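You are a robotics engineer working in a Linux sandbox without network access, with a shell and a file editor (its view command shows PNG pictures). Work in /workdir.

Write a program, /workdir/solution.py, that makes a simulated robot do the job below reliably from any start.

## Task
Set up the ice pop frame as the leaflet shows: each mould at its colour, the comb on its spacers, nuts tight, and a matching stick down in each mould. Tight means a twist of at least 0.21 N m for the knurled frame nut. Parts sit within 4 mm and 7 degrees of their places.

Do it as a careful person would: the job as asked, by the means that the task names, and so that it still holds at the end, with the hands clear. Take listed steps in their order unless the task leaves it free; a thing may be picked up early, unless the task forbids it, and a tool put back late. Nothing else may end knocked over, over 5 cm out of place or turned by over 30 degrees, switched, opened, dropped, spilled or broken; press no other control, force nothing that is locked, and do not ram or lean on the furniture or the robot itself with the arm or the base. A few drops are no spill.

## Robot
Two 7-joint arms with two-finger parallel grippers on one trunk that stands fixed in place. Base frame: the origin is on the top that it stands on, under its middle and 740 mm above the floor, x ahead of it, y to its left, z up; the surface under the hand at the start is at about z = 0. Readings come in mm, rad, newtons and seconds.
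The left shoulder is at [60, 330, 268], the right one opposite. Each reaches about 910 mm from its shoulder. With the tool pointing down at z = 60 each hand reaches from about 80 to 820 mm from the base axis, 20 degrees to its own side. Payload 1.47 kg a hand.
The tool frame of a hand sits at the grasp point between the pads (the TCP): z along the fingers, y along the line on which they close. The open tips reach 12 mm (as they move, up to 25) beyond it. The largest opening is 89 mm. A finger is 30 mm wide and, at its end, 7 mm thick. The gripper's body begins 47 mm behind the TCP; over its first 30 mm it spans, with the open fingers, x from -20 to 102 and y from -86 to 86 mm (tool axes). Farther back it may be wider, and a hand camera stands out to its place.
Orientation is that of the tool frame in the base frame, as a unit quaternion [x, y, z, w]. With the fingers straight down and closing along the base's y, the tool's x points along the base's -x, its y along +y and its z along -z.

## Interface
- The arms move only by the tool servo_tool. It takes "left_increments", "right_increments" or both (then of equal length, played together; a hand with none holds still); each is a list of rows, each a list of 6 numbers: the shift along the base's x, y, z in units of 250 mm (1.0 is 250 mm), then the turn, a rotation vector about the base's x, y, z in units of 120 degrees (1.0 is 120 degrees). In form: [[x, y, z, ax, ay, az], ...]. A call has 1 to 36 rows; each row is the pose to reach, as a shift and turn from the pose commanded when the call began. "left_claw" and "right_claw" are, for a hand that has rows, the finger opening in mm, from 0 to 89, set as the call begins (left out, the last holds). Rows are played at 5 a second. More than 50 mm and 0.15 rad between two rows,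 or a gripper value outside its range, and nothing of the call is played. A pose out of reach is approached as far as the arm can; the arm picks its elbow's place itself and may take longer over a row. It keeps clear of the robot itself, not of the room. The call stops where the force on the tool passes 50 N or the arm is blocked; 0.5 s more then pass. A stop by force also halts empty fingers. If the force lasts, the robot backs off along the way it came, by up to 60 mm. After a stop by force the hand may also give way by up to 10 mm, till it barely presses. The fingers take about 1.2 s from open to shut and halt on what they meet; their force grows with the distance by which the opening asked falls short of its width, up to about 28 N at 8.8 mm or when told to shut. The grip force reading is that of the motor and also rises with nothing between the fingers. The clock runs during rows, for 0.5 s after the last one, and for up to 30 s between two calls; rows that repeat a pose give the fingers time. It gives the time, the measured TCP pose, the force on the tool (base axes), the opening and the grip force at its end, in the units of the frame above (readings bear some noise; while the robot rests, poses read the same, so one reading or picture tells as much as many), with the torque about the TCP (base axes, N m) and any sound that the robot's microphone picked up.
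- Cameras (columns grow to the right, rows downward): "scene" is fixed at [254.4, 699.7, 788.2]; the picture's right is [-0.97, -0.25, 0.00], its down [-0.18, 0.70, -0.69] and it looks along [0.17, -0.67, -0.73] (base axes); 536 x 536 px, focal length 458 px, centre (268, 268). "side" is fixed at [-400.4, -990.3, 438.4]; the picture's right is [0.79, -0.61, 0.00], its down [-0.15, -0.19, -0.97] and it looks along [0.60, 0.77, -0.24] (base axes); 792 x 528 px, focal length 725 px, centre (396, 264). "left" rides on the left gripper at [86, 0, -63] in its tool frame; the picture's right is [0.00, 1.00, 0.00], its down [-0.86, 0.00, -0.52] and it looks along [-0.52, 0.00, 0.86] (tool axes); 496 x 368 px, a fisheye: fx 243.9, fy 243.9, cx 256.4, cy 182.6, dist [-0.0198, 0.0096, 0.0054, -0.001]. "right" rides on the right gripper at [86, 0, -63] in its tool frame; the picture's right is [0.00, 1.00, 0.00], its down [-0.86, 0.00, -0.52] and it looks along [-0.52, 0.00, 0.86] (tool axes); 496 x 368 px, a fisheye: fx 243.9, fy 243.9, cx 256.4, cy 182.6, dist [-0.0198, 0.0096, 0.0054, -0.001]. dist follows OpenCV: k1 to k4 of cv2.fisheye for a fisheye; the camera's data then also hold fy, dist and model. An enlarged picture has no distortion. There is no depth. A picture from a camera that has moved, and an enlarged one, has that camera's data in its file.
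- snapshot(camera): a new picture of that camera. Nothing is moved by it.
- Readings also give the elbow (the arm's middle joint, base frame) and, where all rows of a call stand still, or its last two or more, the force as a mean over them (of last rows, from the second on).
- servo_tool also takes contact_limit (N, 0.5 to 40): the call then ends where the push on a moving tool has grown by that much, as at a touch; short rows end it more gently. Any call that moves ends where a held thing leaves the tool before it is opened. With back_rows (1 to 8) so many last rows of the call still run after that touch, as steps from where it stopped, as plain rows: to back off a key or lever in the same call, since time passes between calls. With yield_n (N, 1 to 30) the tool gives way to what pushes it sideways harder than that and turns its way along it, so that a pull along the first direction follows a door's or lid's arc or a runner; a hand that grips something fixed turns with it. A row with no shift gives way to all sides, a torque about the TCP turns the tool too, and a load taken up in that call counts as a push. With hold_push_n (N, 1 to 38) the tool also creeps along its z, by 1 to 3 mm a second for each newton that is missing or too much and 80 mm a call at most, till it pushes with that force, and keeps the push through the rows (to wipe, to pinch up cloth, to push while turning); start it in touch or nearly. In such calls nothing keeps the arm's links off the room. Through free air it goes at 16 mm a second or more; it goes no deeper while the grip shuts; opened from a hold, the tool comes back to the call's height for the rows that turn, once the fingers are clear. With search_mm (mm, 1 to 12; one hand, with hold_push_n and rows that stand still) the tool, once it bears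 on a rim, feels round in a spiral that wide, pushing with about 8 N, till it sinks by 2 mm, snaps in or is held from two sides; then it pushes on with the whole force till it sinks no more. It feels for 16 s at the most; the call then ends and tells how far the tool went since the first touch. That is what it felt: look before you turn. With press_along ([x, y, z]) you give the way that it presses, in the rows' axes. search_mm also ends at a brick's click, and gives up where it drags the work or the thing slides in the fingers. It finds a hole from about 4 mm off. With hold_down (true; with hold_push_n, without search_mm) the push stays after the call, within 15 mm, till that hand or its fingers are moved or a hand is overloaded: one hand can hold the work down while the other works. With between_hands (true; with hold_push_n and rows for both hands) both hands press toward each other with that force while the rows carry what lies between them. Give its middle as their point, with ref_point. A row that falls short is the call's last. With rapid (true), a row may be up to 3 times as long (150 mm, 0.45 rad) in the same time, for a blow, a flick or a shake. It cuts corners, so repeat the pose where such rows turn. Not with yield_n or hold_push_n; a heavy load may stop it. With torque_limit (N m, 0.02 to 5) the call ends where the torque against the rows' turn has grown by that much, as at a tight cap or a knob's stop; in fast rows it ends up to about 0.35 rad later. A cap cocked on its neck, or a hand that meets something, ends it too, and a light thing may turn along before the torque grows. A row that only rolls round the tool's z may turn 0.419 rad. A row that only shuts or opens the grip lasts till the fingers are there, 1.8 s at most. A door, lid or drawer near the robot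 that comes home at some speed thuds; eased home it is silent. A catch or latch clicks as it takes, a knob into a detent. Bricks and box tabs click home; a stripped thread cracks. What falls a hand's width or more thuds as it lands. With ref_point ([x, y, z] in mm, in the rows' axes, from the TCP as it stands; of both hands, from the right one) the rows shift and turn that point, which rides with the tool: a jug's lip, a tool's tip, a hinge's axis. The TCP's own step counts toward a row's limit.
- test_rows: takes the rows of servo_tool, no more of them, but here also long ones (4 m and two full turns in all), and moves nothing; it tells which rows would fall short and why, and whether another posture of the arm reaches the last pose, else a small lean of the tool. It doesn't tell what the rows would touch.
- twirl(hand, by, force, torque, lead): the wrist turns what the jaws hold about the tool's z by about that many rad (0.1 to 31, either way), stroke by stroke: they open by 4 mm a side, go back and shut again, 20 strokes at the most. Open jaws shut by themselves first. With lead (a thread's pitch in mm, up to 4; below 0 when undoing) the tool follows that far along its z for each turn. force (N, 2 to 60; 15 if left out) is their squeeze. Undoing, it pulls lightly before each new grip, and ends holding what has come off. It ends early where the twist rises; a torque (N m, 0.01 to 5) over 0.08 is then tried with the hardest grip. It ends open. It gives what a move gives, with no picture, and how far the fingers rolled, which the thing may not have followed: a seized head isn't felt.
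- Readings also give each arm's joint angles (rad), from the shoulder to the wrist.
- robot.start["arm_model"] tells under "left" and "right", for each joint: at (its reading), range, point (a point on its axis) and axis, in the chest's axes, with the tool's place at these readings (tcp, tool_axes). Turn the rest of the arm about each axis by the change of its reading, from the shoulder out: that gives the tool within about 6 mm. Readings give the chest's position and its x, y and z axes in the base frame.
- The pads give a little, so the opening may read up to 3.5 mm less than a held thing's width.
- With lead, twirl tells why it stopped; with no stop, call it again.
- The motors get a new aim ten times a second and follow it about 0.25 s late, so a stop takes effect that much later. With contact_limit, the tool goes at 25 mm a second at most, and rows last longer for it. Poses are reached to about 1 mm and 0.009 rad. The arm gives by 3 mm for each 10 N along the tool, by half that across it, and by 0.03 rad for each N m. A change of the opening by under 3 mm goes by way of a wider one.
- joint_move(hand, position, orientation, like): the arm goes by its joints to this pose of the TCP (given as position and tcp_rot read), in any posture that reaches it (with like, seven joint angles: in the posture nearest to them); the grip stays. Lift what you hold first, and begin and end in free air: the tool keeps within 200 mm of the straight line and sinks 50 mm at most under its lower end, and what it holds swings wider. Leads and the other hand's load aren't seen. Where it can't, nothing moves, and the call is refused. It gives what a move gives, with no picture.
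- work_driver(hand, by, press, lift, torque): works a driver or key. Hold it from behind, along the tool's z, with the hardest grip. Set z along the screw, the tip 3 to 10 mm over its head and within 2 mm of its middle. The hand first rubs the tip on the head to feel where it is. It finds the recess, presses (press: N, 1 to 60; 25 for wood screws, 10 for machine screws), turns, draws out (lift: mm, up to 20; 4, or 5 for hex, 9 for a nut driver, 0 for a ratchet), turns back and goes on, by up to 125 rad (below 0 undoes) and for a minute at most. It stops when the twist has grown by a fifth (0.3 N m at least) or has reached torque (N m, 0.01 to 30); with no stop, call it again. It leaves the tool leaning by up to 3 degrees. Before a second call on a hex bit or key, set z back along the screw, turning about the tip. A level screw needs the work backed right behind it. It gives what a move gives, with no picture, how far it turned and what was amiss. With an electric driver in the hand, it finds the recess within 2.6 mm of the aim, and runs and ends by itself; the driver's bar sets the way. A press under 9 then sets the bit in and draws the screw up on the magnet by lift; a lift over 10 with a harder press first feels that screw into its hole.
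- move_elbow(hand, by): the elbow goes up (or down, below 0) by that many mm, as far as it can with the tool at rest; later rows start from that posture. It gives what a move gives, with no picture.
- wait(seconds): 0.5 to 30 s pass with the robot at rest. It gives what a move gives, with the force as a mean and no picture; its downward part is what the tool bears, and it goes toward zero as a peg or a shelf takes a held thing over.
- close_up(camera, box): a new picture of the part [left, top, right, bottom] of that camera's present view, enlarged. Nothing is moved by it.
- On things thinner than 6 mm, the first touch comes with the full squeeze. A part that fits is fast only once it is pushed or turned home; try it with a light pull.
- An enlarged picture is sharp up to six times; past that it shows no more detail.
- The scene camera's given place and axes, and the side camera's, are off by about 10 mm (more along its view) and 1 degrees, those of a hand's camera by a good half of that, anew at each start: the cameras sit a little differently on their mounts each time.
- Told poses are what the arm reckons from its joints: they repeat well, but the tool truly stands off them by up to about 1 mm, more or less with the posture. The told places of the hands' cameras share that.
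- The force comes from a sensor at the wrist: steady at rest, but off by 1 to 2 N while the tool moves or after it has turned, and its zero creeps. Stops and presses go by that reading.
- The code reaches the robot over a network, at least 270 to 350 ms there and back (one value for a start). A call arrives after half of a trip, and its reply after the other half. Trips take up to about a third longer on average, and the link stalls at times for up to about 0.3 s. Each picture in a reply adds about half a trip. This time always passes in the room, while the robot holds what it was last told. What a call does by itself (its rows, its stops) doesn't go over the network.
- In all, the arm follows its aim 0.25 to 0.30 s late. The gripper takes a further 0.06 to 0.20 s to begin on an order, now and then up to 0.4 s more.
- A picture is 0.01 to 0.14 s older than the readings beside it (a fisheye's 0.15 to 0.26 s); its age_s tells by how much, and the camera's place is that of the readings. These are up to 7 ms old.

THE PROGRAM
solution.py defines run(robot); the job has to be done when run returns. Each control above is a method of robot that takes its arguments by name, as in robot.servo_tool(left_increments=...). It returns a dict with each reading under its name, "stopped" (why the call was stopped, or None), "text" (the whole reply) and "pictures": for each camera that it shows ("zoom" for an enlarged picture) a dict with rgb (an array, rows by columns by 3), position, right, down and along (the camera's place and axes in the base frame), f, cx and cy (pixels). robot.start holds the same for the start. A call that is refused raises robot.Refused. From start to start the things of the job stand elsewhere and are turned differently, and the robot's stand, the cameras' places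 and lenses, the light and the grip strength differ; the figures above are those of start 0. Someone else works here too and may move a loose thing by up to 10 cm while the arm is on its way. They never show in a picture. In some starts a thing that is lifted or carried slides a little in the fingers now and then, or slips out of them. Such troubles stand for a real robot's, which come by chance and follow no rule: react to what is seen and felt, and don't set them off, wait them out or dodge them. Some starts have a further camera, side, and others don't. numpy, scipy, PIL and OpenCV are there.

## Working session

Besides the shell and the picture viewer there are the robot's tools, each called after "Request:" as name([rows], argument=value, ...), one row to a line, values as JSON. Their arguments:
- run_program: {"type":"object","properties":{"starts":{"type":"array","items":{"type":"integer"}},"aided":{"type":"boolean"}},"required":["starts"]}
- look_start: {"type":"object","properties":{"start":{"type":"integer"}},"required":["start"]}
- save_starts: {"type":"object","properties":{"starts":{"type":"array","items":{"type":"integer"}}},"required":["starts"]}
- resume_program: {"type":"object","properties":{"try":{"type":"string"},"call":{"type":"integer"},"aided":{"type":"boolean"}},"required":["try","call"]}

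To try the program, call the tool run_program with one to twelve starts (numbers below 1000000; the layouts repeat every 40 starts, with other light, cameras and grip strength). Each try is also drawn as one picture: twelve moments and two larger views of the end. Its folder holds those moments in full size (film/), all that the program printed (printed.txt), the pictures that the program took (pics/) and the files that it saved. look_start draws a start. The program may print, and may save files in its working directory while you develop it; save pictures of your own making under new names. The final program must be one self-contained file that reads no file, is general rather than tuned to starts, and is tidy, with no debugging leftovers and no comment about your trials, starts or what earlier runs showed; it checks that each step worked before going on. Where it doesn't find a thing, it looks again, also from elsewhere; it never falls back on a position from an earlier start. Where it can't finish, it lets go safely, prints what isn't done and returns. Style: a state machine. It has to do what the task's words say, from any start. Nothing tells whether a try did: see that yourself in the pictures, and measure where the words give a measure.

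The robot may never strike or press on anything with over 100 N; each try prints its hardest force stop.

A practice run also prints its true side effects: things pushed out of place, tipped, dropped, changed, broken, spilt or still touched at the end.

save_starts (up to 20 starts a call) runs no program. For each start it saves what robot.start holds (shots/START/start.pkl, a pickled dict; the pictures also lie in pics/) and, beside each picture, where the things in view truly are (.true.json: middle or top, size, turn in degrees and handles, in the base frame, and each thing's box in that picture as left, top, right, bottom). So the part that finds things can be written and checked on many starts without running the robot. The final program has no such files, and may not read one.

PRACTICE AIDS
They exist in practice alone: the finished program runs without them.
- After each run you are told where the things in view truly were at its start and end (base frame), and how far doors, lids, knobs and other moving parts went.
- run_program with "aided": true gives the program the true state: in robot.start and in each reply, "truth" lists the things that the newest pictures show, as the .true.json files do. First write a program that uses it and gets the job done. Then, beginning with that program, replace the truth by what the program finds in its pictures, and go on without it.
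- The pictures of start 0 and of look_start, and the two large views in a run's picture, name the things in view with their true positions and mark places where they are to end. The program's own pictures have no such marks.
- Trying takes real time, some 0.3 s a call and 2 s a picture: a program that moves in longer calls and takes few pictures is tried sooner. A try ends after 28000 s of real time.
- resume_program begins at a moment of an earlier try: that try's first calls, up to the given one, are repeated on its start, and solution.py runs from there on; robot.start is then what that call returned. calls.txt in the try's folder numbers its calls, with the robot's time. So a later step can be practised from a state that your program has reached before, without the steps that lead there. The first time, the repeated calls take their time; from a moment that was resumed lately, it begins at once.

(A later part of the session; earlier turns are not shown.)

Request:
run_program(starts=[42,43,45,46,47,50,52,54,56,61,67,72])

```text
start 42: the program ran to its end; ended at 1012 s after 445 calls; force stops 0; side effects: none; picture: runs/022_start42/film.png
truly, at the start (base frame, mm): ice pop frame middle [391.0, 76.0, 65.0], turned -102.0 degrees; orange pop mould middle [403.0, 385.0, 50.0], turned -90.0 degrees; pink pop mould middle [237.0, 302.0, 13.0], turned -172.0 degrees; green pop mould middle [205.0, 551.0, 42.0], turned 178.0 degrees; orange pop mould middle [317.0, 385.0, 50.0], turned -90.0 degrees; green pop mould middle [403.0, 325.0, 50.0], turned -90.0 degrees; pink pop mould middle [563.0, 405.0, 42.0], turned -6.0 degrees; orange pop stick middle [290.0, -299.0, 62.0], turned -77.0 degrees; pink pop stick middle [337.0, -238.0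, 62.0], turned -77.0 degrees; green pop stick middle [348.0, -285.0, 62.0], turned -77.0 degrees; orange pop stick middle [326.0, -191.0, 62.0], turned -77.0 degrees; green pop stick middle [267.0, -205.0, 62.0], turned -77.0 degrees; pink pop stick middle [278.0, -252.0, 62.0], turned -77.0 degrees; stick comb middle [243.0, 64.0, 6.0], turned -90.0 degrees; spacer middle [187.0, 186.0, 11.0], turned -70.0 degrees; spacer middle [122.0, -42.0, 11.0], turned -140.0 degrees
truly, at the end (base frame, mm): ice pop frame middle [391.0, 77.0, 65.0], turned -102.0 degrees; orange pop mould middle [416.0, 194.0, 52.0], turned -102.0 degrees; pink pop mould middle [368.0, -41.0, 52.0], turned 78.0 degrees; green pop mould middle [397.0, 100.0, 52.0], turned 78.0 degrees; orange pop mould middle [387.0, 52.0, 52.0], turned -102.0 degrees; green pop mould middle [377.0, 7.0, 52.0], turned -102.0 degrees; pink pop mould middle [406.0, 147.0, 52.0], turned 78.0 degrees; orange pop stick middle [386.0, 52.0, 96.0], turned -101.0 degrees; pink pop stick middle [406.0, 147.0, 96.0], turned -101.0 degrees; green pop stick middle [378.0, 4.0, 96.0], turned -100.0 degrees; orange pop stick middle [415.0, 193.0, 96.0], turned -102.0 degrees; green pop stick middle [397.0, 99.0, 96.0], turned -102.0 degrees; pink pop stick middle [368.0, -43.0, 96.0], turned -102.0 degrees; stick comb middle [392.0, 76.0, 108.0], turned -102.0 degrees; spacer middle [426.0, 243.0, 91.0], turned -83.0 degrees; spacer middle [357.0, -90.0, 91.0], turned -129.0 degrees
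Trouble in 'approach': the white spacer isn't where it was
The frame is set up.
t 1011.2 calls 445

start 43: the program ran to its end; ended at 647 s after 340 calls; force stops 0; side effects: none; picture: runs/022_start43/film.png
truly, at the start (base frame, mm): ice pop frame middle [354.0, 170.0, 65.0], turned -90.0 degrees; orange pop mould middle [582.0, 463.0, 13.0], turned -17.0 degrees; pink pop mould middle [412.0, 461.0, 50.0], turned -100.0 degrees; green pop mould middle [432.0, 579.0, 50.0], turned -100.0 degrees; orange pop mould middle [422.0, 520.0, 50.0], turned -100.0 degrees; green pop mould middle [451.0, 287.0, 42.0], turned 43.0 degrees; pink pop mould middle [638.0, 602.0, 13.0], turned -147.0 degrees; orange pop stick middle [401.0, -204.0, 62.0], turned -92.0 degrees; pink pop stick middle [462.0, -158.0, 62.0], turned -92.0 degrees; green pop stick middle [461.0, -206.0, 62.0], turned -92.0 degrees; orange pop stick middle [464.0, -110.0, 62.0], turned -92.0 degrees; green pop stick middle [404.0, -108.0, 62.0], turned -92.0 degrees; pink pop stick middle [402.0, -156.0, 62.0], turned -92.0 degrees; stick comb middle [187.0, 141.0, 6.0], turned -99.0 degrees; spacer middle [201.0, 417.0, 11.0], turned 30.0 degrees; spacer middle [326.0, -77.0, 11.0], turned 117.0 degrees
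truly, at the end (base frame, mm): ice pop frame middle [354.0, 170.0, 65.0], turned -90.0 degrees; orange pop mould middle [293.0, 467.0, 42.0], turned -90.0 degrees; pink pop mould middle [410.0, 461.0, 50.0], turned -100.0 degrees; green pop mould middle [431.0, 580.0, 50.0], turned -100.0 degrees; orange pop mould middle [421.0, 521.0, 50.0], turned -100.0 degrees; green pop mould middle [451.0, 287.0, 42.0], turned 43.0 degrees; pink pop mould middle [638.0, 602.0, 13.0], turned -147.0 degrees; orange pop stick middle [401.0, -204.0, 62.0], turned -92.0 degrees; pink pop stick middle [462.0, -158.0, 62.0], turned -92.0 degrees; green pop stick middle [461.0, -206.0, 62.0], turned -92.0 degrees; orange pop stick middle [464.0, -110.0, 62.0], turned -92.0 degrees; green pop stick middle [404.0, -108.0, 62.0], turned -92.0 degrees; pink pop stick middle [402.0, -156.0, 62.0], turned -92.0 degrees; stick comb middle [187.0, 141.0, 6.0], turned -99.0 degrees; spacer middle [201.0, 417.0, 11.0], turned 30.0 degrees; spacer middle [326.0, -77.0, 11.0], turned 117.0 degrees
Trouble in 'approach': the orange mould isn't where it was
Trouble in 'check': the orange mould isn't where it was put
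Trouble in 'approach': the orange mould isn't where it was
Trouble in 'approach': the orange mould isn't where it was
Not done: orange mould at -120 mm, orange mould at +24 mm, pink mould at -72 mm, pink mould at +120 
t 646.5 calls 340

start 45: the program ran to its end; ended at 1036 s after 431 calls; force stops 0; side effects: none; picture: runs/022_start45/film.png
truly, at the start (base frame, mm): ice pop frame middle [307.0, 120.0, 65.0], turned -143.0 degrees; orange pop mould middle [559.0, 360.0, 50.0], turned -131.0 degrees; pink pop mould middle [455.0, 371.0, 50.0], turned -131.0 degrees; green pop mould middle [642.0, 502.0, 42.0], turned 83.0 degrees; orange pop mould middle [495.0, 416.0, 50.0], turned -131.0 degrees; green pop mould middle [520.0, 315.0, 50.0], turned -131.0 degrees; pink pop mould middle [674.0, 268.0, 42.0], turned -142.0 degrees; orange pop stick middle [69.0, -173.0, 62.0], turned -118.0 degrees; pink pop stick middle [144.0, -159.0, 62.0], turned -118.0 degrees; green pop stick middle [121.0, -201.0, 62.0], turned -118.0 degrees; orange pop stick middle [167.0, -117.0, 62.0], turned -118.0 degrees; green pop stick middle [114.0, -88.0, 62.0], turned -118.0 degrees; pink pop stick middle [92.0, -130.0, 62.0], turned -118.0 degrees; stick comb middle [236.0, 202.0, 6.0], turned -134.0 degrees; spacer middle [375.0, 462.0, 11.0], turned 35.0 degrees; spacer middle [-4.0, 153.0, 11.0], turned 28.0 degrees
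truly, at the end (base frame, mm): ice pop frame middle [307.0, 120.0, 65.0], turned -143.0 degrees; orange pop mould middle [404.0, 191.0, 52.0], turned -143.0 degrees; pink pop mould middle [212.0, 47.0, 52.0], turned -143.0 degrees; green pop mould middle [327.0, 134.0, 52.0], turned 37.0 degrees; orange pop mould middle [289.0, 104.0, 52.0], turned -143.0 degrees; green pop mould middle [251.0, 76.0, 52.0], turned -143.0 degrees; pink pop mould middle [366.0, 162.0, 52.0], turned -143.0 degrees; orange pop stick middle [288.0, 104.0, 96.0], turned -143.0 degrees; pink pop stick middle [365.0, 163.0, 96.0], turned -143.0 degrees; green pop stick middle [250.0, 76.0, 96.0], turned -143.0 degrees; orange pop stick middle [403.0, 192.0, 96.0], turned -144.0 degrees; green pop stick middle [327.0, 133.0, 96.0], turned -142.0 degrees; pink pop stick middle [212.0, 47.0, 96.0], turned -142.0 degrees; stick comb middle [308.0, 119.0, 108.0], turned -143.0 degrees; spacer middle [444.0, 222.0, 91.0], turned 9.0 degrees; spacer middle [172.0, 17.0, 91.0], turned -9.0 degrees
Trouble in 'release': the left hand fell short
The frame is set up.
t 1035.8 calls 431

start 46: the program ran to its end; ended at 1100 s after 500 calls; force stops 0; side effects: none; picture: runs/022_start46/film.png
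truly, at the start (base frame, mm): ice pop frame middle [360.0, 18.0, 65.0], turned 99.0 degrees; orange pop mould middle [459.0, 346.0, 50.0], turned -124.0 degrees; pink pop mould middle [354.0, 345.0, 50.0], turned -124.0 degrees; green pop mould middle [161.0, 434.0, 42.0], turned 153.0 degrees; orange pop mould middle [388.0, 394.0, 50.0], turned -124.0 degrees; green pop mould middle [387.0, 249.0, 37.0], turned -111.0 degrees; pink pop mould middle [493.0, 395.0, 50.0], turned -124.0 degrees; orange pop stick middle [373.0, -344.0, 62.0], turned -81.0 degrees; pink pop stick middle [425.0, -287.0, 62.0], turned -81.0 degrees; green pop stick middle [433.0, -335.0, 62.0], turned -81.0 degrees; orange pop stick middle [417.0, -240.0, 62.0], turned -81.0 degrees; green pop stick middle [358.0, -250.0, 62.0], turned -81.0 degrees; pink pop stick middle [365.0, -297.0, 62.0], turned -81.0 degrees; stick comb middle [224.0, -24.0, 6.0], turned 92.0 degrees; spacer middle [158.0, 115.0, 11.0], turned -71.0 degrees; spacer middle [242.0, -284.0, 11.0], turned 92.0 degrees
truly, at the end (base frame, mm): ice pop frame middle [360.0, 18.0, 65.0], turned 99.0 degrees; orange pop mould middle [378.0, -101.0, 52.0], turned -81.0 degrees; pink pop mould middle [370.0, -53.0, 52.0], turned -81.0 degrees; green pop mould middle [347.0, 89.0, 52.0], turned 99.0 degrees; orange pop mould middle [355.0, 41.0, 52.0], turned -81.0 degrees; green pop mould middle [363.0, -6.0, 52.0], turned -81.0 degrees; pink pop mould middle [340.0, 136.0, 52.0], turned -81.0 degrees; orange pop stick middle [378.0, -99.0, 96.0], turned -81.0 degrees; pink pop stick middle [340.0, 137.0, 96.0], turned -81.0 degrees; green pop stick middle [363.0, -4.0, 96.0], turned -81.0 degrees; orange pop stick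 middle [355.0, 42.0, 96.0], turned -81.0 degrees; green pop stick middle [347.0, 90.0, 96.0], turned -81.0 degrees; pink pop stick middle [370.0, -52.0, 96.0], turned -81.0 degrees; stick comb middle [358.0, 19.0, 108.0], turned 99.0 degrees; spacer middle [332.0, 185.0, 91.0], turned -54.0 degrees; spacer middle [386.0, -150.0, 91.0], turned 61.0 degrees
Trouble in 'choose': no green mould is in sight
Trouble in 'choose': no green mould is in sight
Trouble in 'choose': no green mould is in sight
Trouble in 'choose': no green mould is in sight
The frame is set up.
t 1099.2 calls 500

start 47: the program ran to its end; ended at 1028 s after 433 calls; force stops 0; side effects: none; picture: runs/022_start47/film.png
truly, at the start (base frame, mm): ice pop frame middle [361.0, 0.0, 65.0], turned 95.0 degrees; orange pop mould middle [386.0, 313.0, 50.0], turned -89.0 degrees; pink pop mould middle [301.0, 253.0, 50.0], turned -89.0 degrees; green pop mould middle [253.0, 511.0, 42.0], turned 33.0 degrees; orange pop mould middle [300.0, 313.0, 50.0], turned -89.0 degrees; green pop mould middle [387.0, 253.0, 50.0], turned -89.0 degrees; pink pop mould middle [371.0, 453.0, 42.0], turned 112.0 degrees; orange pop stick middle [385.0, -336.0, 62.0], turned -94.0 degrees; pink pop stick middle [448.0, -292.0, 62.0], turned -94.0 degrees; green pop stick middle [445.0, -340.0, 62.0], turned -94.0 degrees; orange pop stick middle [451.0, -244.0, 62.0], turned -94.0 degrees; green pop stick middle [391.0, -241.0, 62.0], turned -94.0 degrees; pink pop stick middle [388.0, -289.0, 62.0], turned -94.0 degrees; stick comb middle [250.0, 20.0, 6.0], turned -90.0 degrees; spacer middle [200.0, 175.0, 11.0], turned 148.0 degrees; spacer middle [193.0, -32.0, 11.0], turned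 157.0 degrees
truly, at the end (base frame, mm): ice pop frame middle [360.0, 0.0, 65.0], turned 95.0 degrees; orange pop mould middle [370.0, -120.0, 52.0], turned -85.0 degrees; pink pop mould middle [366.0, -73.0, 52.0], turned -85.0 degrees; green pop mould middle [354.0, 72.0, 52.0], turned 95.0 degrees; orange pop mould middle [358.0, 23.0, 52.0], turned -85.0 degrees; green pop mould middle [362.0, -24.0, 52.0], turned -85.0 degrees; pink pop mould middle [350.0, 119.0, 52.0], turned 95.0 degrees; orange pop stick middle [370.0, -121.0, 96.0], turned -83.0 degrees; pink pop stick middle [365.0, -73.0, 96.0], turned -85.0 degrees; green pop stick middle [362.0, -25.0, 96.0], turned -87.0 degrees; orange pop stick middle [357.0, 22.0, 96.0], turned -85.0 degrees; green pop stick middle [353.0, 71.0, 96.0], turned -85.0 degrees; pink pop stick middle [350.0, 118.0, 96.0], turned -85.0 degrees; stick comb middle [359.0, -1.0, 108.0], turned 95.0 degrees; spacer middle [345.0, 169.0, 91.0], turned 122.0 degrees; spacer middle [373.0, -170.0, 91.0], turned -178.0 degrees
The frame is set up.
t 1027.0 calls 433

start 50: the program ran to its end; ended at 989 s after 431 calls; force stops 0; side effects: none; picture: runs/022_start50/film.png
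truly, at the start (base frame, mm): ice pop frame middle [327.0, -20.0, 65.0], turned -96.0 degrees; orange pop mould middle [354.0, 429.0, 13.0], turned 104.0 degrees; pink pop mould middle [317.0, 225.0, 50.0], turned -90.0 degrees; green pop mould middle [262.0, 460.0, 13.0], turned -83.0 degrees; orange pop mould middle [317.0, 285.0, 50.0], turned -90.0 degrees; green pop mould middle [403.0, 225.0, 50.0], turned -90.0 degrees; pink pop mould middle [415.0, 484.0, 42.0], turned -136.0 degrees; orange pop stick middle [334.0, -385.0, 62.0], turned -103.0 degrees; pink pop stick middle [403.0, -353.0, 62.0], turned -103.0 degrees; green pop stick middle [392.0, -399.0, 62.0], turned -103.0 degrees; orange pop stick middle [414.0, -306.0, 62.0], turned -103.0 degrees; green pop stick middle [356.0, -292.0, 62.0], turned -103.0 degrees; pink pop stick middle [345.0, -339.0, 62.0], turned -103.0 degrees; stick comb middle [114.0, -71.0, 6.0], turned 86.0 degrees; spacer middle [232.0, 273.0, 11.0], turned -172.0 degrees; spacer middle [183.0, -183.0, 11.0], turned -39.0 degrees
truly, at the end (base frame, mm): ice pop frame middle [327.0, -20.0, 65.0], turned -96.0 degrees; orange pop mould middle [340.0, 100.0, 52.0], turned -96.0 degrees; pink pop mould middle [315.0, -139.0, 52.0], turned -96.0 degrees; green pop mould middle [330.0, 4.0, 52.0], turned -95.0 degrees; orange pop mould middle [326.0, -43.0, 52.0], turned -96.0 degrees; green pop mould middle [321.0, -91.0, 52.0], turned -96.0 degrees; pink pop mould middle [335.0, 52.0, 52.0], turned -96.0 degrees; orange pop stick middle [325.0, -44.0, 96.0], turned -96.0 degrees; pink pop stick middle [316.0, -139.0, 96.0], turned -95.0 degrees; green pop stick middle [321.0, -92.0, 96.0], turned -96.0 degrees; orange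 pop stick middle [340.0, 99.0, 96.0], turned -95.0 degrees; green pop stick middle [330.0, 3.0, 96.0], turned -95.0 degrees; pink pop stick middle [335.0, 52.0, 96.0], turned -96.0 degrees; stick comb middle [327.0, -20.0, 108.0], turned -96.0 degrees; spacer middle [344.0, 150.0, 91.0], turned 160.0 degrees; spacer middle [310.0, -189.0, 91.0], turned -25.0 degrees
The frame is set up.
t 988.6 calls 431

start 52: the program ran to its end; ended at 1028 s after 450 calls; force stops 0; side effects: none; picture: runs/022_start52/film.png
truly, at the start (base frame, mm): ice pop frame middle [378.0, -40.0, 65.0], turned -90.0 degrees; orange pop mould middle [572.0, 181.0, 42.0], turned 126.0 degrees; pink pop mould middle [306.0, 169.0, 44.0], turned 145.0 degrees; green pop mould middle [341.0, 428.0, 13.0], turned 50.0 degrees; orange pop mould middle [303.0, 284.0, 50.0], turned -92.0 degrees; green pop mould middle [473.0, 170.0, 42.0], turned 132.0 degrees; pink pop mould middle [483.0, 337.0, 42.0], turned 25.0 degrees; orange pop stick middle [349.0, -376.0, 62.0], turned -97.0 degrees; pink pop stick middle [415.0, -335.0, 62.0], turned -97.0 degrees; green pop stick middle [409.0, -383.0, 62.0], turned -97.0 degrees; orange pop stick middle [421.0, -288.0, 62.0], turned -97.0 degrees; green pop stick middle [361.0, -280.0, 62.0], turned -97.0 degrees; pink pop stick middle [355.0, -328.0, 62.0], turned -97.0 degrees; stick comb middle [260.0, -36.0, 6.0], turned -90.0 degrees; spacer middle [106.0, 51.0, 11.0], turned 14.0 degrees; spacer middle [107.0, -231.0, 11.0], turned 87.0 degrees
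truly, at the end (base frame, mm): ice pop frame middle [378.0, -40.0, 65.0], turned -90.0 degrees; orange pop mould middle [379.0, -64.0, 52.0], turned 91.0 degrees; pink pop mould middle [380.0, -161.0, 52.0], turned 90.0 degrees; green pop mould middle [379.0, -16.0, 52.0], turned -90.0 degrees; orange pop mould middle [378.0, 80.0, 52.0], turned -90.0 degrees; green pop mould middle [379.0, -112.0, 52.0], turned 90.0 degrees; pink pop mould middle [379.0, 31.0, 52.0], turned 91.0 degrees; orange pop stick middle [379.0, -64.0, 96.0], turned -90.0 degrees; pink pop stick middle [380.0, -159.0, 96.0], turned -90.0 degrees; green pop stick middle [379.0, -111.0, 96.0], turned -91.0 degrees; orange pop stick middle [379.0, 80.0, 96.0], turned -90.0 degrees; green pop stick middle [379.0, -15.0, 96.0], turned -90.0 degrees; pink pop stick middle [379.0, 32.0, 96.0], turned -90.0 degrees; stick comb middle [379.0, -39.0, 108.0], turned -90.0 degrees; spacer middle [377.0, 130.0, 91.0], turned -53.0 degrees; spacer middle [380.0, -210.0, 91.0], turned 133.0 degrees
Trouble in 'carry': right hand would fall short: row 2, 3, 4, 5, 6, 7, 8, 9, 10, 11, 12 (row 2: the 
The frame is set up.
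t 1027.7 calls 450

start 54: the program ran to its end; ended at 1024 s after 449 calls; force stops 0; side effects: none; picture: runs/022_start54/film.png
truly, at the start (base frame, mm): ice pop frame middle [244.0, -16.0, 65.0], turned -92.0 degrees; orange pop mould middle [303.0, 285.0, 50.0], turned -90.0 degrees; pink pop mould middle [217.0, 225.0, 50.0], turned -90.0 degrees; green pop mould middle [284.0, 443.0, 42.0], turned -36.0 degrees; orange pop mould middle [217.0, 285.0, 50.0], turned -90.0 degrees; green pop mould middle [388.0, 202.0, 42.0], turned 67.0 degrees; pink pop mould middle [475.0, 269.0, 42.0], turned -29.0 degrees; orange pop stick middle [188.0, -399.0, 62.0], turned -122.0 degrees; pink pop stick middle [264.0, -390.0, 62.0], turned -122.0 degrees; green pop stick middle [238.0, -431.0, 62.0], turned -122.0 degrees; orange pop stick middle [290.0, -350.0, 62.0], turned -122.0 degrees; green pop stick middle [239.0, -318.0, 62.0], turned -122.0 degrees; pink pop stick middle [213.0, -358.0, 62.0], turned -122.0 degrees; stick comb middle [126.0, -23.0, 6.0], turned -88.0 degrees; spacer middle [-37.0, 161.0, 11.0], turned -46.0 degrees; spacer middle [7.0, -100.0, 11.0], turned -112.0 degrees
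truly, at the end (base frame, mm): ice pop frame middle [244.0, -16.0, 65.0], turned -92.0 degrees; orange pop mould middle [249.0, 104.0, 52.0], turned -92.0 degrees; pink pop mould middle [241.0, -136.0, 52.0], turned -92.0 degrees; green pop mould middle [245.0, 8.0, 52.0], turned 88.0 degrees; orange pop mould middle [244.0, -41.0, 52.0], turned -92.0 degrees; green pop mould middle [243.0, -88.0, 52.0], turned 88.0 degrees; pink pop mould middle [248.0, 55.0, 52.0], turned -92.0 degrees; orange pop stick middle [244.0, -40.0, 96.0], turned -92.0 degrees; pink pop stick middle [241.0, -135.0, 96.0], turned -92.0 degrees; green pop stick middle [243.0, -87.0, 96.0], turned -92.0 degrees; orange pop stick middle [249.0, 105.0, 96.0], turned -92.0 degrees; green pop stick middle [246.0, 9.0, 96.0], turned -92.0 degrees; pink pop stick middle [248.0, 56.0, 96.0], turned -92.0 degrees; stick comb middle [245.0, -16.0, 108.0], turned -92.0 degrees; spacer middle [251.0, 154.0, 91.0], turned -27.0 degrees; spacer middle [239.0, -186.0, 91.0], turned -65.0 degrees
Trouble in 'carry': stopped in row 7 (left hand): the held thing left the tool; the commanded pose i
The frame is set up.
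t 1023.6 calls 449

start 56: the program ran to its end; ended at 1021 s after 433 calls; force stops 0; side effects: none; picture: runs/022_start56/film.png
truly, at the start (base frame, mm): ice pop frame middle [354.0, -30.0, 65.0], turned -90.0 degrees; orange pop mould middle [543.0, 253.0, 42.0], turned 149.0 degrees; pink pop mould middle [317.0, 225.0, 50.0], turned -90.0 degrees; green pop mould middle [366.0, 431.0, 25.0], turned 1.0 degrees; orange pop mould middle [317.0, 285.0, 50.0], turned -90.0 degrees; green pop mould middle [467.0, 163.0, 42.0], turned -92.0 degrees; pink pop mould middle [479.0, 392.0, 42.0], turned -75.0 degrees; orange pop stick middle [374.0, -384.0, 62.0], turned -84.0 degrees; pink pop stick middle [429.0, -330.0, 62.0], turned -84.0 degrees; green pop stick middle [434.0, -378.0, 62.0], turned -84.0 degrees; orange pop stick middle [424.0, -283.0, 62.0], turned -84.0 degrees; green pop stick middle [364.0, -289.0, 62.0], turned -84.0 degrees; pink pop stick middle [369.0, -337.0, 62.0], turned -84.0 degrees; stick comb middle [254.0, -106.0, 6.0], turned 95.0 degrees; spacer middle [239.0, 151.0, 11.0], turned 126.0 degrees; spacer middle [150.0, -214.0, 11.0], turned -104.0 degrees
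truly, at the end (base frame, mm): ice pop frame middle [352.0, -29.0, 65.0], turned -89.0 degrees; orange pop mould middle [353.0, -53.0, 52.0], turned 91.0 degrees; pink pop mould middle [354.0, -149.0, 52.0], turned -89.0 degrees; green pop mould middle [354.0, -6.0, 52.0], turned 91.0 degrees; orange pop mould middle [352.0, 91.0, 52.0], turned -89.0 degrees; green pop mould middle [353.0, -101.0, 52.0], turned -90.0 degrees; pink pop mould middle [352.0, 43.0, 52.0], turned -90.0 degrees; orange pop stick middle [353.0, -54.0, 96.0], turned -89.0 degrees; pink pop stick middle [352.0, 42.0, 96.0], turned -90.0 degrees; green pop stick middle [354.0, -101.0, 96.0], turned -89.0 degrees; orange pop stick middle [352.0, 90.0, 96.0], turned -89.0 degrees; green pop stick middle [353.0, -5.0, 96.0], turned -90.0 degrees; pink pop stick middle [354.0, -150.0, 96.0], turned -89.0 degrees; stick comb middle [353.0, -29.0, 108.0], turned -89.0 degrees; spacer middle [352.0, 141.0, 91.0], turned 131.0 degrees; spacer middle [354.0, -199.0, 91.0], turned -115.0 degrees
The frame is set up.
t 1020.1 calls 433

start 61: the program ran to its end; ended at 958 s after 402 calls; force stops 0; side effects: none; picture: runs/022_start61/film.png
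truly, at the start (base frame, mm): ice pop frame middle [402.0, 115.0, 65.0], turned -144.0 degrees; orange pop mould middle [687.0, 301.0, 42.0], turned -42.0 degrees; pink pop mould middle [516.0, 353.0, 50.0], turned -134.0 degrees; green pop mould middle [700.0, 501.0, 42.0], turned -18.0 degrees; orange pop mould middle [558.0, 396.0, 50.0], turned -134.0 degrees; green pop mould middle [578.0, 294.0, 50.0], turned -134.0 degrees; pink pop mould middle [766.0, 422.0, 42.0], turned -76.0 degrees; orange pop stick middle [139.0, -121.0, 62.0], turned -154.0 degrees; pink pop stick middle [209.0, -154.0, 62.0], turned -154.0 degrees; green pop stick middle [166.0, -175.0, 62.0], turned -154.0 degrees; orange pop stick middle [252.0, -133.0, 62.0], turned -154.0 degrees; green pop stick middle [226.0, -79.0, 62.0], turned -154.0 degrees; pink pop stick middle [183.0, -100.0, 62.0], turned -154.0 degrees; stick comb middle [284.0, 262.0, 6.0], turned 71.0 degrees; spacer middle [409.0, 429.0, 11.0], turned -18.0 degrees; spacer middle [80.0, 153.0, 11.0], turned -48.0 degrees
truly, at the end (base frame, mm): ice pop frame middle [402.0, 115.0, 65.0], turned -144.0 degrees; orange pop mould middle [500.0, 184.0, 52.0], turned 36.0 degrees; pink pop mould middle [305.0, 43.0, 52.0], turned -144.0 degrees; green pop mould middle [422.0, 127.0, 52.0], turned 35.0 degrees; orange pop mould middle [383.0, 99.0, 52.0], turned -144.0 degrees; green pop mould middle [345.0, 72.0, 52.0], turned -144.0 degrees; pink pop mould middle [461.0, 155.0, 52.0], turned -144.0 degrees; orange pop stick middle [382.0, 99.0, 96.0], turned -144.0 degrees; pink pop stick middle [304.0, 44.0, 96.0], turned -144.0 degrees; green pop stick middle [344.0, 73.0, 96.0], turned -145.0 degrees; orange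 pop stick middle [500.0, 184.0, 96.0], turned -144.0 degrees; green pop stick middle [421.0, 127.0, 96.0], turned -144.0 degrees; pink pop stick middle [461.0, 156.0, 96.0], turned -144.0 degrees; stick comb middle [402.0, 114.0, 108.0], turned -144.0 degrees; spacer middle [540.0, 213.0, 91.0], turned -57.0 degrees; spacer middle [265.0, 14.0, 91.0], turned -2.0 degrees
The frame is set up.
t 957.0 calls 402

start 67: the program ran to its end; ended at 872 s after 387 calls; force stops 0; side effects: none; picture: runs/022_start67/film.png
truly, at the start (base frame, mm): ice pop frame middle [304.0, -38.0, 65.0], turned -96.0 degrees; orange pop mould middle [353.0, 285.0, 50.0], turned -90.0 degrees; pink pop mould middle [267.0, 225.0, 50.0], turned -90.0 degrees; green pop mould middle [226.0, 439.0, 42.0], turned 92.0 degrees; orange pop mould middle [182.0, 273.0, 13.0], turned 12.0 degrees; green pop mould middle [353.0, 225.0, 50.0], turned -90.0 degrees; pink pop mould middle [432.0, 276.0, 42.0], turned -151.0 degrees; orange pop stick middle [324.0, -434.0, 62.0], turned -65.0 degrees; pink pop stick middle [359.0, -365.0, 62.0], turned -65.0 degrees; green pop stick middle [379.0, -409.0, 62.0], turned -65.0 degrees; orange pop stick middle [339.0, -322.0, 62.0], turned -65.0 degrees; green pop stick middle [284.0, -347.0, 62.0], turned -65.0 degrees; pink pop stick middle [304.0, -390.0, 62.0], turned -65.0 degrees; stick comb middle [164.0, -23.0, 6.0], turned -98.0 degrees; spacer middle [28.0, 128.0, 11.0], turned 100.0 degrees; spacer middle [67.0, -230.0, 11.0], turned -161.0 degrees
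truly, at the end (base frame, mm): ice pop frame middle [301.0, -39.0, 65.0], turned -95.0 degrees; orange pop mould middle [313.0, 81.0, 52.0], turned -95.0 degrees; pink pop mould middle [292.0, -158.0, 52.0], turned -95.0 degrees; green pop mould middle [305.0, -15.0, 52.0], turned 85.0 degrees; orange pop mould middle [300.0, -62.0, 52.0], turned 85.0 degrees; green pop mould middle [296.0, -111.0, 52.0], turned -95.0 degrees; pink pop mould middle [309.0, 33.0, 52.0], turned -95.0 degrees; orange pop stick middle [324.0, -434.0, 62.0], turned -65.0 degrees; pink pop stick middle [359.0, -365.0, 62.0], turned -65.0 degrees; green pop stick middle [379.0, -409.0, 62.0], turned -65.0 degrees; orange pop stick middle [339.0, -322.0, 62.0], turned -65.0 degrees; green pop stick middle [284.0, -347.0, 62.0], turned -65.0 degrees; pink pop stick middle [304.0, -390.0, 62.0], turned -65.0 degrees; stick comb middle [302.0, -38.0, 108.0], turned -95.0 degrees; spacer middle [317.0, 131.0, 91.0], turned 84.0 degrees; spacer middle [288.0, -208.0, 91.0], turned -127.0 degrees
Trouble in 'feel': the white spacer doesn't go into its seat
Trouble in 'release': the right hand fell short
Trouble in 'carry': the left hand fell short
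Trouble in 'carry': the left hand fell short
Not done: yellow nut at +170 mm, orange stick at -120 mm, orange stick at +24 mm, pink stick at -72 
t 871.4 calls 387

start 72: the program ran to its end; ended at 815 s after 406 calls; force stops 0; side effects: none; picture: runs/022_start72/film.png
truly, at the start (base frame, mm): ice pop frame middle [372.0, -41.0, 65.0], turned -88.0 degrees; orange pop mould middle [403.0, 285.0, 50.0], turned -90.0 degrees; pink pop mould middle [317.0, 172.0, 44.0], turned 104.0 degrees; green pop mould middle [391.0, 462.0, 42.0], turned 155.0 degrees; orange pop mould middle [317.0, 285.0, 50.0], turned -90.0 degrees; green pop mould middle [509.0, 177.0, 42.0], turned 97.0 degrees; pink pop mould middle [518.0, 350.0, 42.0], turned -156.0 degrees; orange pop stick middle [293.0, -385.0, 62.0], turned -103.0 degrees; pink pop stick middle [362.0, -352.0, 62.0], turned -103.0 degrees; green pop stick middle [351.0, -399.0, 62.0], turned -103.0 degrees; orange pop stick middle [373.0, -306.0, 62.0], turned -103.0 degrees; green pop stick middle [315.0, -292.0, 62.0], turned -103.0 degrees; pink pop stick middle [304.0, -339.0, 62.0], turned -103.0 degrees; stick comb middle [193.0, -14.0, 6.0], turned -90.0 degrees; spacer middle [284.0, 100.0, 11.0], turned -78.0 degrees; spacer middle [267.0, -190.0, 11.0], turned -161.0 degrees
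truly, at the end (base frame, mm): ice pop frame middle [372.0, -41.0, 65.0], turned -88.0 degrees; orange pop mould middle [375.0, -65.0, 52.0], turned -88.0 degrees; pink pop mould middle [377.0, -162.0, 52.0], turned 92.0 degrees; green pop mould middle [373.0, -18.0, 52.0], turned 92.0 degrees; orange pop mould middle [370.0, 80.0, 52.0], turned -88.0 degrees; green pop mould middle [376.0, -114.0, 52.0], turned 92.0 degrees; pink pop mould middle [371.0, 31.0, 52.0], turned -88.0 degrees; orange pop stick middle [293.0, -385.0, 62.0], turned -103.0 degrees; pink pop stick middle [362.0, -352.0, 62.0], turned -103.0 degrees; green pop stick middle [351.0, -399.0, 62.0], turned -103.0 degrees; orange pop stick middle [373.0, -306.0, 62.0], turned -103.0 degrees; green pop stick middle [315.0, -292.0, 62.0], turned -103.0 degrees; pink pop stick middle [304.0, -339.0, 62.0], turned -103.0 degrees; stick comb middle [373.0, -40.0, 108.0], turned -88.0 degrees; spacer middle [369.0, 129.0, 91.0], turned -61.0 degrees; spacer middle [378.0, -211.0, 91.0], turned 177.0 degrees
Trouble in 'choose': no pink mould is in sight
Trouble in 'choose': no pink mould is in sight
Trouble in 'choose': no pink mould is in sight
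Trouble in 'choose': no pink mould is in sight
Not done: yellow nut at +170 mm, orange stick at -120 mm, orange stick at +24 mm, pink stick at -72 
t 814.4 calls 406
```

```bash
cd /workdir; cut -c1-220 runs/022_start43/notes.txt | head -70
```

```text
 93   210 survey cpu 78 (355.6 170.3 0.0|0.0 -0.0 -90.0) (-2.5 -4.2 8.2|0.2 -0.2 0.1) (-1.9 1.6 3.4|-0.0 -0.2 -0.0) missing 0 [('mould', 'orange'), ('mould', 'green')] ['pink stick(506.7 449.5 56.7|39.7 82.5 -144.1)', 'p
 93   210 == orange mould (535.9 471.6 9.5|0.0 84.7 -15.2) left w56/70 p-70 r0 cost 18.0 -> (293.0 460.0 0.0|0.0 0.0 -90.0) cpu 0.2
 97   226     refit orange mould [5.8 -0.1 0.0|0.0 0.0 -0.1] 0.49
 97   226 TROUBLE approach the orange mould isn't where it was
108   245     frame True [1.5 -0.2 -0.3|0.0 -0.0 -0.1] 0.58 1330
157   335   recover cpu 17.3
157   335 == orange mould (540.0 476.0 9.5|0.0 84.7 -17.1) left w56/70 p-70 r0 cost 38.7 -> (293.0 460.0 0.0|0.0 0.0 -90.0) cpu 0.2
161   345     refit orange mould [2.0 -3.7 0.0|-0.0 0.0 -0.2] 0.64
163   352   grip 56.1 [-0.4 -0.1  2. ]
169   360     load [-3.5 -0.8 5.6|-0.1 -0.4 0.3] 0.68 458
170   365 stopped servo_tool stopped in row 4 (left hand): the force on the tool changed by as much as was asked; the commanded pose now lies on the row's line, as far along as the tool got
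170   365   lower [-0.4 0.1 2.6|0.1 -0.0 -0.0] [ 0.1 -0.1  1. ] [-0.07  0.03 -0.02]
173   368     refit orange mould [-1.1 -2.2 0.0|0.0 -0.0 4.5] 0.52
173   368 TROUBLE check the orange mould isn't where it was put
188   390     frame False [0.0 0.0 0.0|0.0 0.0 0.0] 0.42 1948
194   399     frame True [1.3 -0.4 -0.2|0.0 -0.0 -0.2] 0.60 4453
245   504   recover cpu 21.6
245   504 == orange mould (295.0 467.8 0.0|-0.0 -0.0 91.5) left w56/70 p0 r0 cost 7.5 -> orange mould at -120 mm cpu 0.1
249   511     refit orange mould [-2.5 -5.6 -0.0|0.0 -0.0 -1.7] 0.35
249   511 TROUBLE approach the orange mould isn't where it was
260   528     frame False [0.0 0.0 0.0|0.0 0.0 0.0] 0.29 2456
266   535     frame True [1.4 -0.0 -0.5|-0.0 0.0 -0.1] 0.61 4737
266   535   recover cpu 3.4
274   548     frame True [0.0 0.0 0.5|0.0 0.0 0.0] 0.00 0
274   548 == orange mould (293.4 466.3 0.0|-0.0 -0.0 -90.3) left w56/70 p0 r0 cost 13.5 -> orange mould at -120 mm cpu 0.4
278   554     refit orange mould [1.6 1.1 -0.0|0.0 0.0 0.2] 0.38
278   554 TROUBLE approach the orange mould isn't where it was
289   569     frame False [0.0 0.0 0.0|0.0 0.0 0.0] 0.22 2077
294   576     frame False [0.0 0.0 0.0|0.0 0.0 0.0] 0.52 4606
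302   587     frame True [1.3 0.1 -0.1|-0.0 -0.0 -0.2] 0.71 7062
302   587   recover cpu 5.3
311   602     frame False [0.0 0.0 0.0|0.0 0.0 0.0] 0.38 80
311   602 == orange mould (294.7 468.6 -0.0|-0.0 -0.0 89.3) left w32/46 p0 r0 cost 21.9 -> orange mould at -120 mm cpu 1.0
315   607     refit orange mould [-2.0 0.4 -0.0|0.0 0.0 -1.5] 0.53
315   607 TROUBLE approach the orange mould isn't where it was
330   628     frame False [0.0 0.0 0.0|0.0 0.0 0.0] 0.45 1982
335   634     frame True [1.4 -0.4 -0.4|-0.0 -0.0 -0.2] 0.66 4437
335   634   recover cpu 3.6
335   634 == orange mould (421.1 513.4 8.0|-0.0 0.0 78.4) left w56/70 p0 r0 cost 1.3 -> orange mould at -120 mm cpu 1.5
339   643     refit orange mould [-0.4 6.1 -0.0|-0.0 -0.0 1.2] 0.50
339   643 TROUBLE approach the orange mould isn't where it was
340   646   give_up cpu 0.0
```

```bash
cd /workdir && grep -n "" runs/022_start67/notes.txt | cut -c1-230 | sed -n '58,170p' | cut -d: -f2-
```

```text
178   308 == green mould (224.8 439.0 0.0|0.0 0.0 92.0) left w56/70 p0 r0 cost 2.8 -> green mould at -24 mm cpu 0.0
183   315     refit green mould [0.8 -0.6 -0.0|0.0 -0.0 -0.2] 0.93
185   320   grip 55.9 [0.  0.1 0.2]
191   327     load [-1.4 0.2 1.2|-0.2 -0.9 -0.1] 0.88 584
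191   327     frame True [-0.2 -0.1 -0.1|-0.0 0.0 -0.0] 0.91 287
192   333 stopped servo_tool stopped in row 19 (left hand): the force on the tool changed by as much as was asked; the commanded pose now lies on the row's line, as far along as the tool got
192   333   lower [1.0 0.2 -0.0|0.2 -0.1 0.1] [-0.1 -0.2  1. ] [0.02 0.04 0.01]
195   336     frame True [-0.0 -0.0 0.0|0.0 -0.0 0.0] 0.99 147
195   336     refit green mould [0.0 -0.1 0.2|0.5 0.1 0.2] 1.02
195   336 == white spacer (26.4 128.2 0.0|-0.0 0.0 49.7) right w20/34 p0 r0 cost 3.0 -> white spacer at -170 mm cpu 1.4
203   357     refit white spacer [-0.2 -0.7 0.0|0.0 -0.0 -0.0] 0.88
205   362   grip 20.0 [ 0.1 -0.2  0.2]
211   366     load [-10.8 0.9 13.6|0.9 -14.5 -4.6] 0.82 38
211   366     frame True [-1.1 1.3 -0.2|0.0 0.0 0.1] 0.96 359
212   369 stopped servo_tool stopped in row 1 (right hand): the held thing left the tool; the commanded pose is now the measured one
212   369   lower [-13.6 -0.3 54.6|2.3 14.3 4.7] [-0.3 -0.1  0.2] [ 0.02 -0.03  0.  ]
213   387   feel [0.0 0.0 31.7|0.0 0.0 0.0] [ 0.6 -4.   9.7] [-0.08 -0.05 -0.02]
214   389 stopped servo_tool stopped in row 3 (right hand): the force on the tool changed by as much as was asked; the commanded pose now lies on the row's line, as far along as the tool got
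214   389   lower [-0.8 -0.1 31.7|-0.0 -0.1 0.0] [ 0.8 -0.3  1.2] [-0.04 -0.02  0.02]
215   406 TROUBLE feel the white spacer doesn't go into its seat
227   423     frame True [0.1 -0.4 0.1|0.0 -0.0 -0.1] 0.88 1106
236   438   recover cpu 2.6
236   438 == white spacer (226.6 150.5 0.0|0.0 -0.0 -112.0) left w20/34 p0 r0 cost 2.1 -> white spacer at -170 mm cpu 1.0
243   449     refit white spacer [0.6 -0.6 0.0|0.0 -0.0 -0.0] 0.90
245   455   grip 20.0 [0.  0.  0.1]
251   460     load [0.4 -0.1 0.5|0.1 -0.1 -0.0] 0.90 280
251   460     frame True [1.3 -1.0 -0.3|-0.0 0.0 -0.0] 0.85 303
252   464 stopped servo_tool stopped in row 10 (left hand): the force on the tool changed by as much as was asked; the commanded pose now lies on the row's line, as far along as the tool got
252   464   lower [0.2 -0.3 32.8|-0.1 0.0 -0.1] [-0.4  0.3  0.1] [-0.01 -0.01  0.  ]
253   476 stopped servo_tool stopped in row 3 (left hand): it sank and bears again, or is held from two sides; the commanded pose is now the measured one
253   476   feel [0.0 0.0 -1.4|0.0 0.0 0.0] [-0.3  0.   0.7] [ 0.   -0.01  0.01]
254   477   lower [0.1 0.1 -0.4|0.0 0.0 0.1] [ 0.  -0.2 -0.2] [0. 0. 0.]
257   480     frame True [-1.3 0.3 -0.1|-0.0 0.0 0.1] 0.92 213
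257   480     refit white spacer [0.7 0.1 -0.4|0.5 -1.3 -0.0] 0.84
257   480 == white spacer (65.8 -229.1 0.0|-0.0 -0.0 -84.2) left w20/34 p-20 r0 cost 14.7 -> white spacer at +170 mm cpu 0.9
262   495 TROUBLE travel left hand would fall short: row 9, 10, 11, 12, 13 (row 9: the arm would meet the other arm; short by 3.0 mm and 0.035 rad; no clear posture reaches the last pose from here; it does with the tool turne
262   495 == white spacer (65.8 -229.1 0.0|-0.0 -0.0 -84.2) right w20/34 p-30 r0 cost 16.8 -> white spacer at +170 mm cpu 1.5
268   508     refit white spacer [-0.2 -0.9 0.0|0.0 0.0 -0.0] 0.86
270   514   grip 18.4 [-0.1  0.1  0.2]
276   518     load [-0.0 -0.6 -0.1|-0.0 0.5 0.0] 0.66 234
276   518     frame True [-0.2 0.3 0.5|0.0 -0.0 0.4] 0.88 192
277   522 stopped servo_tool stopped in row 7 (right hand): the force on the tool changed by as much as was asked; the commanded pose now lies on the row's line, as far along as the tool got
277   522   lower [0.7 -0.2 46.4|0.2 0.2 -0.1] [ 0.3 -0.8 -0.3] [0.   0.   0.02]
278   537 stopped servo_tool stopped in row 3 (right hand): it sank and bears again, or is held from two sides; the commanded pose is now the measured one
278   537   feel [0.0 0.0 -1.1|0.0 0.0 0.0] [-0.5  0.   1. ] [0.02 0.04 0.01]
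279   538   lower [0.1 -0.2 -0.3|0.0 0.0 0.0] [ 0.  -0.2 -0.1] [0.01 0.   0.  ]
282   541     frame True [-0.1 -0.2 -0.3|0.0 -0.0 0.1] 0.88 165
282   541     refit white spacer [-1.0 1.2 0.0|-0.4 -0.3 -0.2] 0.95
282   541 == blue comb (162.8 -22.9 0.0|-0.0 0.0 -98.4) right w36/50 p0 r0 cost 0.8 -> blue comb at +0 mm cpu 0.0
286   545     refit blue comb [-0.6 -0.5 -0.0|0.0 -0.0 0.0] 1.01
288   551   grip 36.1 [0.  0.4 0.1]
294   555     load [0.1 -0.8 0.1|0.3 -0.0 0.2] 0.83 828
294   555     frame True [-0.3 0.8 0.5|0.0 0.0 -0.1] 0.95 180
295   560   lower [-0.3 0.1 -0.0|-0.0 0.2 -0.2] [-0.2 -0.3  0.3] [-0.04 -0.01  0.04]
298   563     frame True [-0.2 -0.5 -0.5|0.0 0.0 0.1] 0.93 320
298   563     refit blue comb [-0.6 0.2 -0.7|0.1 0.6 -0.1] 1.01
298   563 == yellow nut (52.0 187.1 0.0|0.0 0.0 155.3) right w28/42 p10 r0 cost 5.9 -> yellow nut at -170 mm cpu 2.5
304   572     refit yellow nut [0.1 -0.7 0.0|-0.0 -0.0 -0.0] 0.85
306   578   grip 25.5 [-0.2  0.1  0. ]
314   587     load [-0.0 -0.6 -0.1|0.0 -0.2 0.0] 0.75 228
314   587     frame True [0.0 0.3 0.2|0.0 0.0 0.0] 0.92 178
315   591 stopped servo_tool stopped in row 7 (right hand): the force on the tool changed by as much as was asked; the commanded pose now lies on the row's line, as far along as the tool got
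315   591   lower [0.2 -0.0 6.1|-0.1 -0.0 0.2] [-0.4 -1.  -0.5] [-0.02 -0.01  0.  ]
316   609   feel [0.0 0.0 -0.7|0.0 0.0 0.0] [ 9.4 -5.9  9.6] [-0.12 -0.29 -0.03]
317   610   lower [0.0 -0.0 -0.8|0.0 0.0 -0.2] [ 9.7 -5.8  9.3] [-0.08 -0.25 -0.05]
319   614 TROUBLE release the right hand fell short
329   629     frame True [-1.9 -1.3 0.1|0.0 0.0 0.6] 0.73 984
329   629   recover cpu 1.2
329   629 == yellow nut (316.0 130.8 121.3|-0.0 0.0 -95.2) left w28/42 p0 r0 cost 2.1 -> yellow nut at -170 mm cpu 0.4
335   644     refit yellow nut [1.2 -0.9 0.0|-0.0 0.0 -0.0] 0.80
336   648   grip 42.1 [0.  0.1 0.1]
337   715   tighten [1.2 -0.9 4.0|-0.0 0.0 -0.0] [-0.3 -1.3 -0.3] [ 0.29 -0.15 -0.06]
340   717     frame True [0.9 -0.6 -0.2|0.0 0.0 -0.1] 0.97 250
340   717     refit yellow nut [-1.0 1.4 2.1|0.9 0.5 1.6] 0.92
340   717 == yellow nut (316.3 131.4 119.2|-0.0 0.0 -93.3) left w28/42 p0 r0 cost 0.9 -> yellow nut at -170 mm cpu 0.5
346   729     refit yellow nut [2.0 -0.4 -0.0|0.0 -0.0 0.0] 0.85
347   732   grip 41.2 [-0.1 -0.1  0. ]
348   804 stopped twirl the twist at the wrist rose to the torque asked for
348   804   tighten [2.0 -0.4 3.5|0.0 -0.0 0.0] [ 0.  -0.4 -0.2] [ 0.07 -0.03  0.  ]
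351   806     frame True [0.3 0.1 0.2|-0.0 0.0 0.1] 1.00 92
351   806     refit yellow nut [0.8 -2.7 -0.2|-0.7 0.5 -0.2] 0.98
351   806 == yellow nut (145.4 -282.4 0.0|0.0 -0.0 -146.9) left w28/42 p-20 r0 cost 20.3 -> yellow nut at +170 mm cpu 1.8
355   814     refit yellow nut [0.1 -1.0 0.0|0.0 0.0 0.0] 0.93
357   819   grip 26.0 [ 0.2 -0.1  0.1]
358   820 TROUBLE carry the left hand fell short
359   822   recover cpu 0.0
360   823 TROUBLE carry the left hand fell short
361   826   recover cpu 0.1
362   827 TROUBLE carry the left hand fell short
363   829   recover cpu 0.1
364   830 TROUBLE carry the left hand fell short
365   832   recover cpu 0.1
366   834 TROUBLE carry the left hand fell short
367   836   recover cpu 0.1
368   837 TROUBLE carry the left hand fell short
369   840   recover cpu 0.1
370   841 TROUBLE carry the left hand fell short
371   843   recover cpu 0.1
372   844 TROUBLE carry the left hand fell short
373   846   recover cpu 0.1
374   848 TROUBLE carry the left hand fell short
375   850   recover cpu 0.2
376   851 TROUBLE carry the left hand fell short
377   854   recover cpu 0.2
378   855 TROUBLE carry the left hand fell short
379   857   recover cpu 0.2
380   858 TROUBLE carry the left hand fell short
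381   861   recover cpu 0.2
382   862 TROUBLE carry the left hand fell short
383   864   recover cpu 0.3
384   866 TROUBLE carry the left hand fell short
385   867 stopped servo_tool stopped in row 1 (left hand): the force on the tool changed by as much as was asked; the commanded pose now lies on the row's line, as far along as the tool got
387   871   give_up cpu 0.0
```

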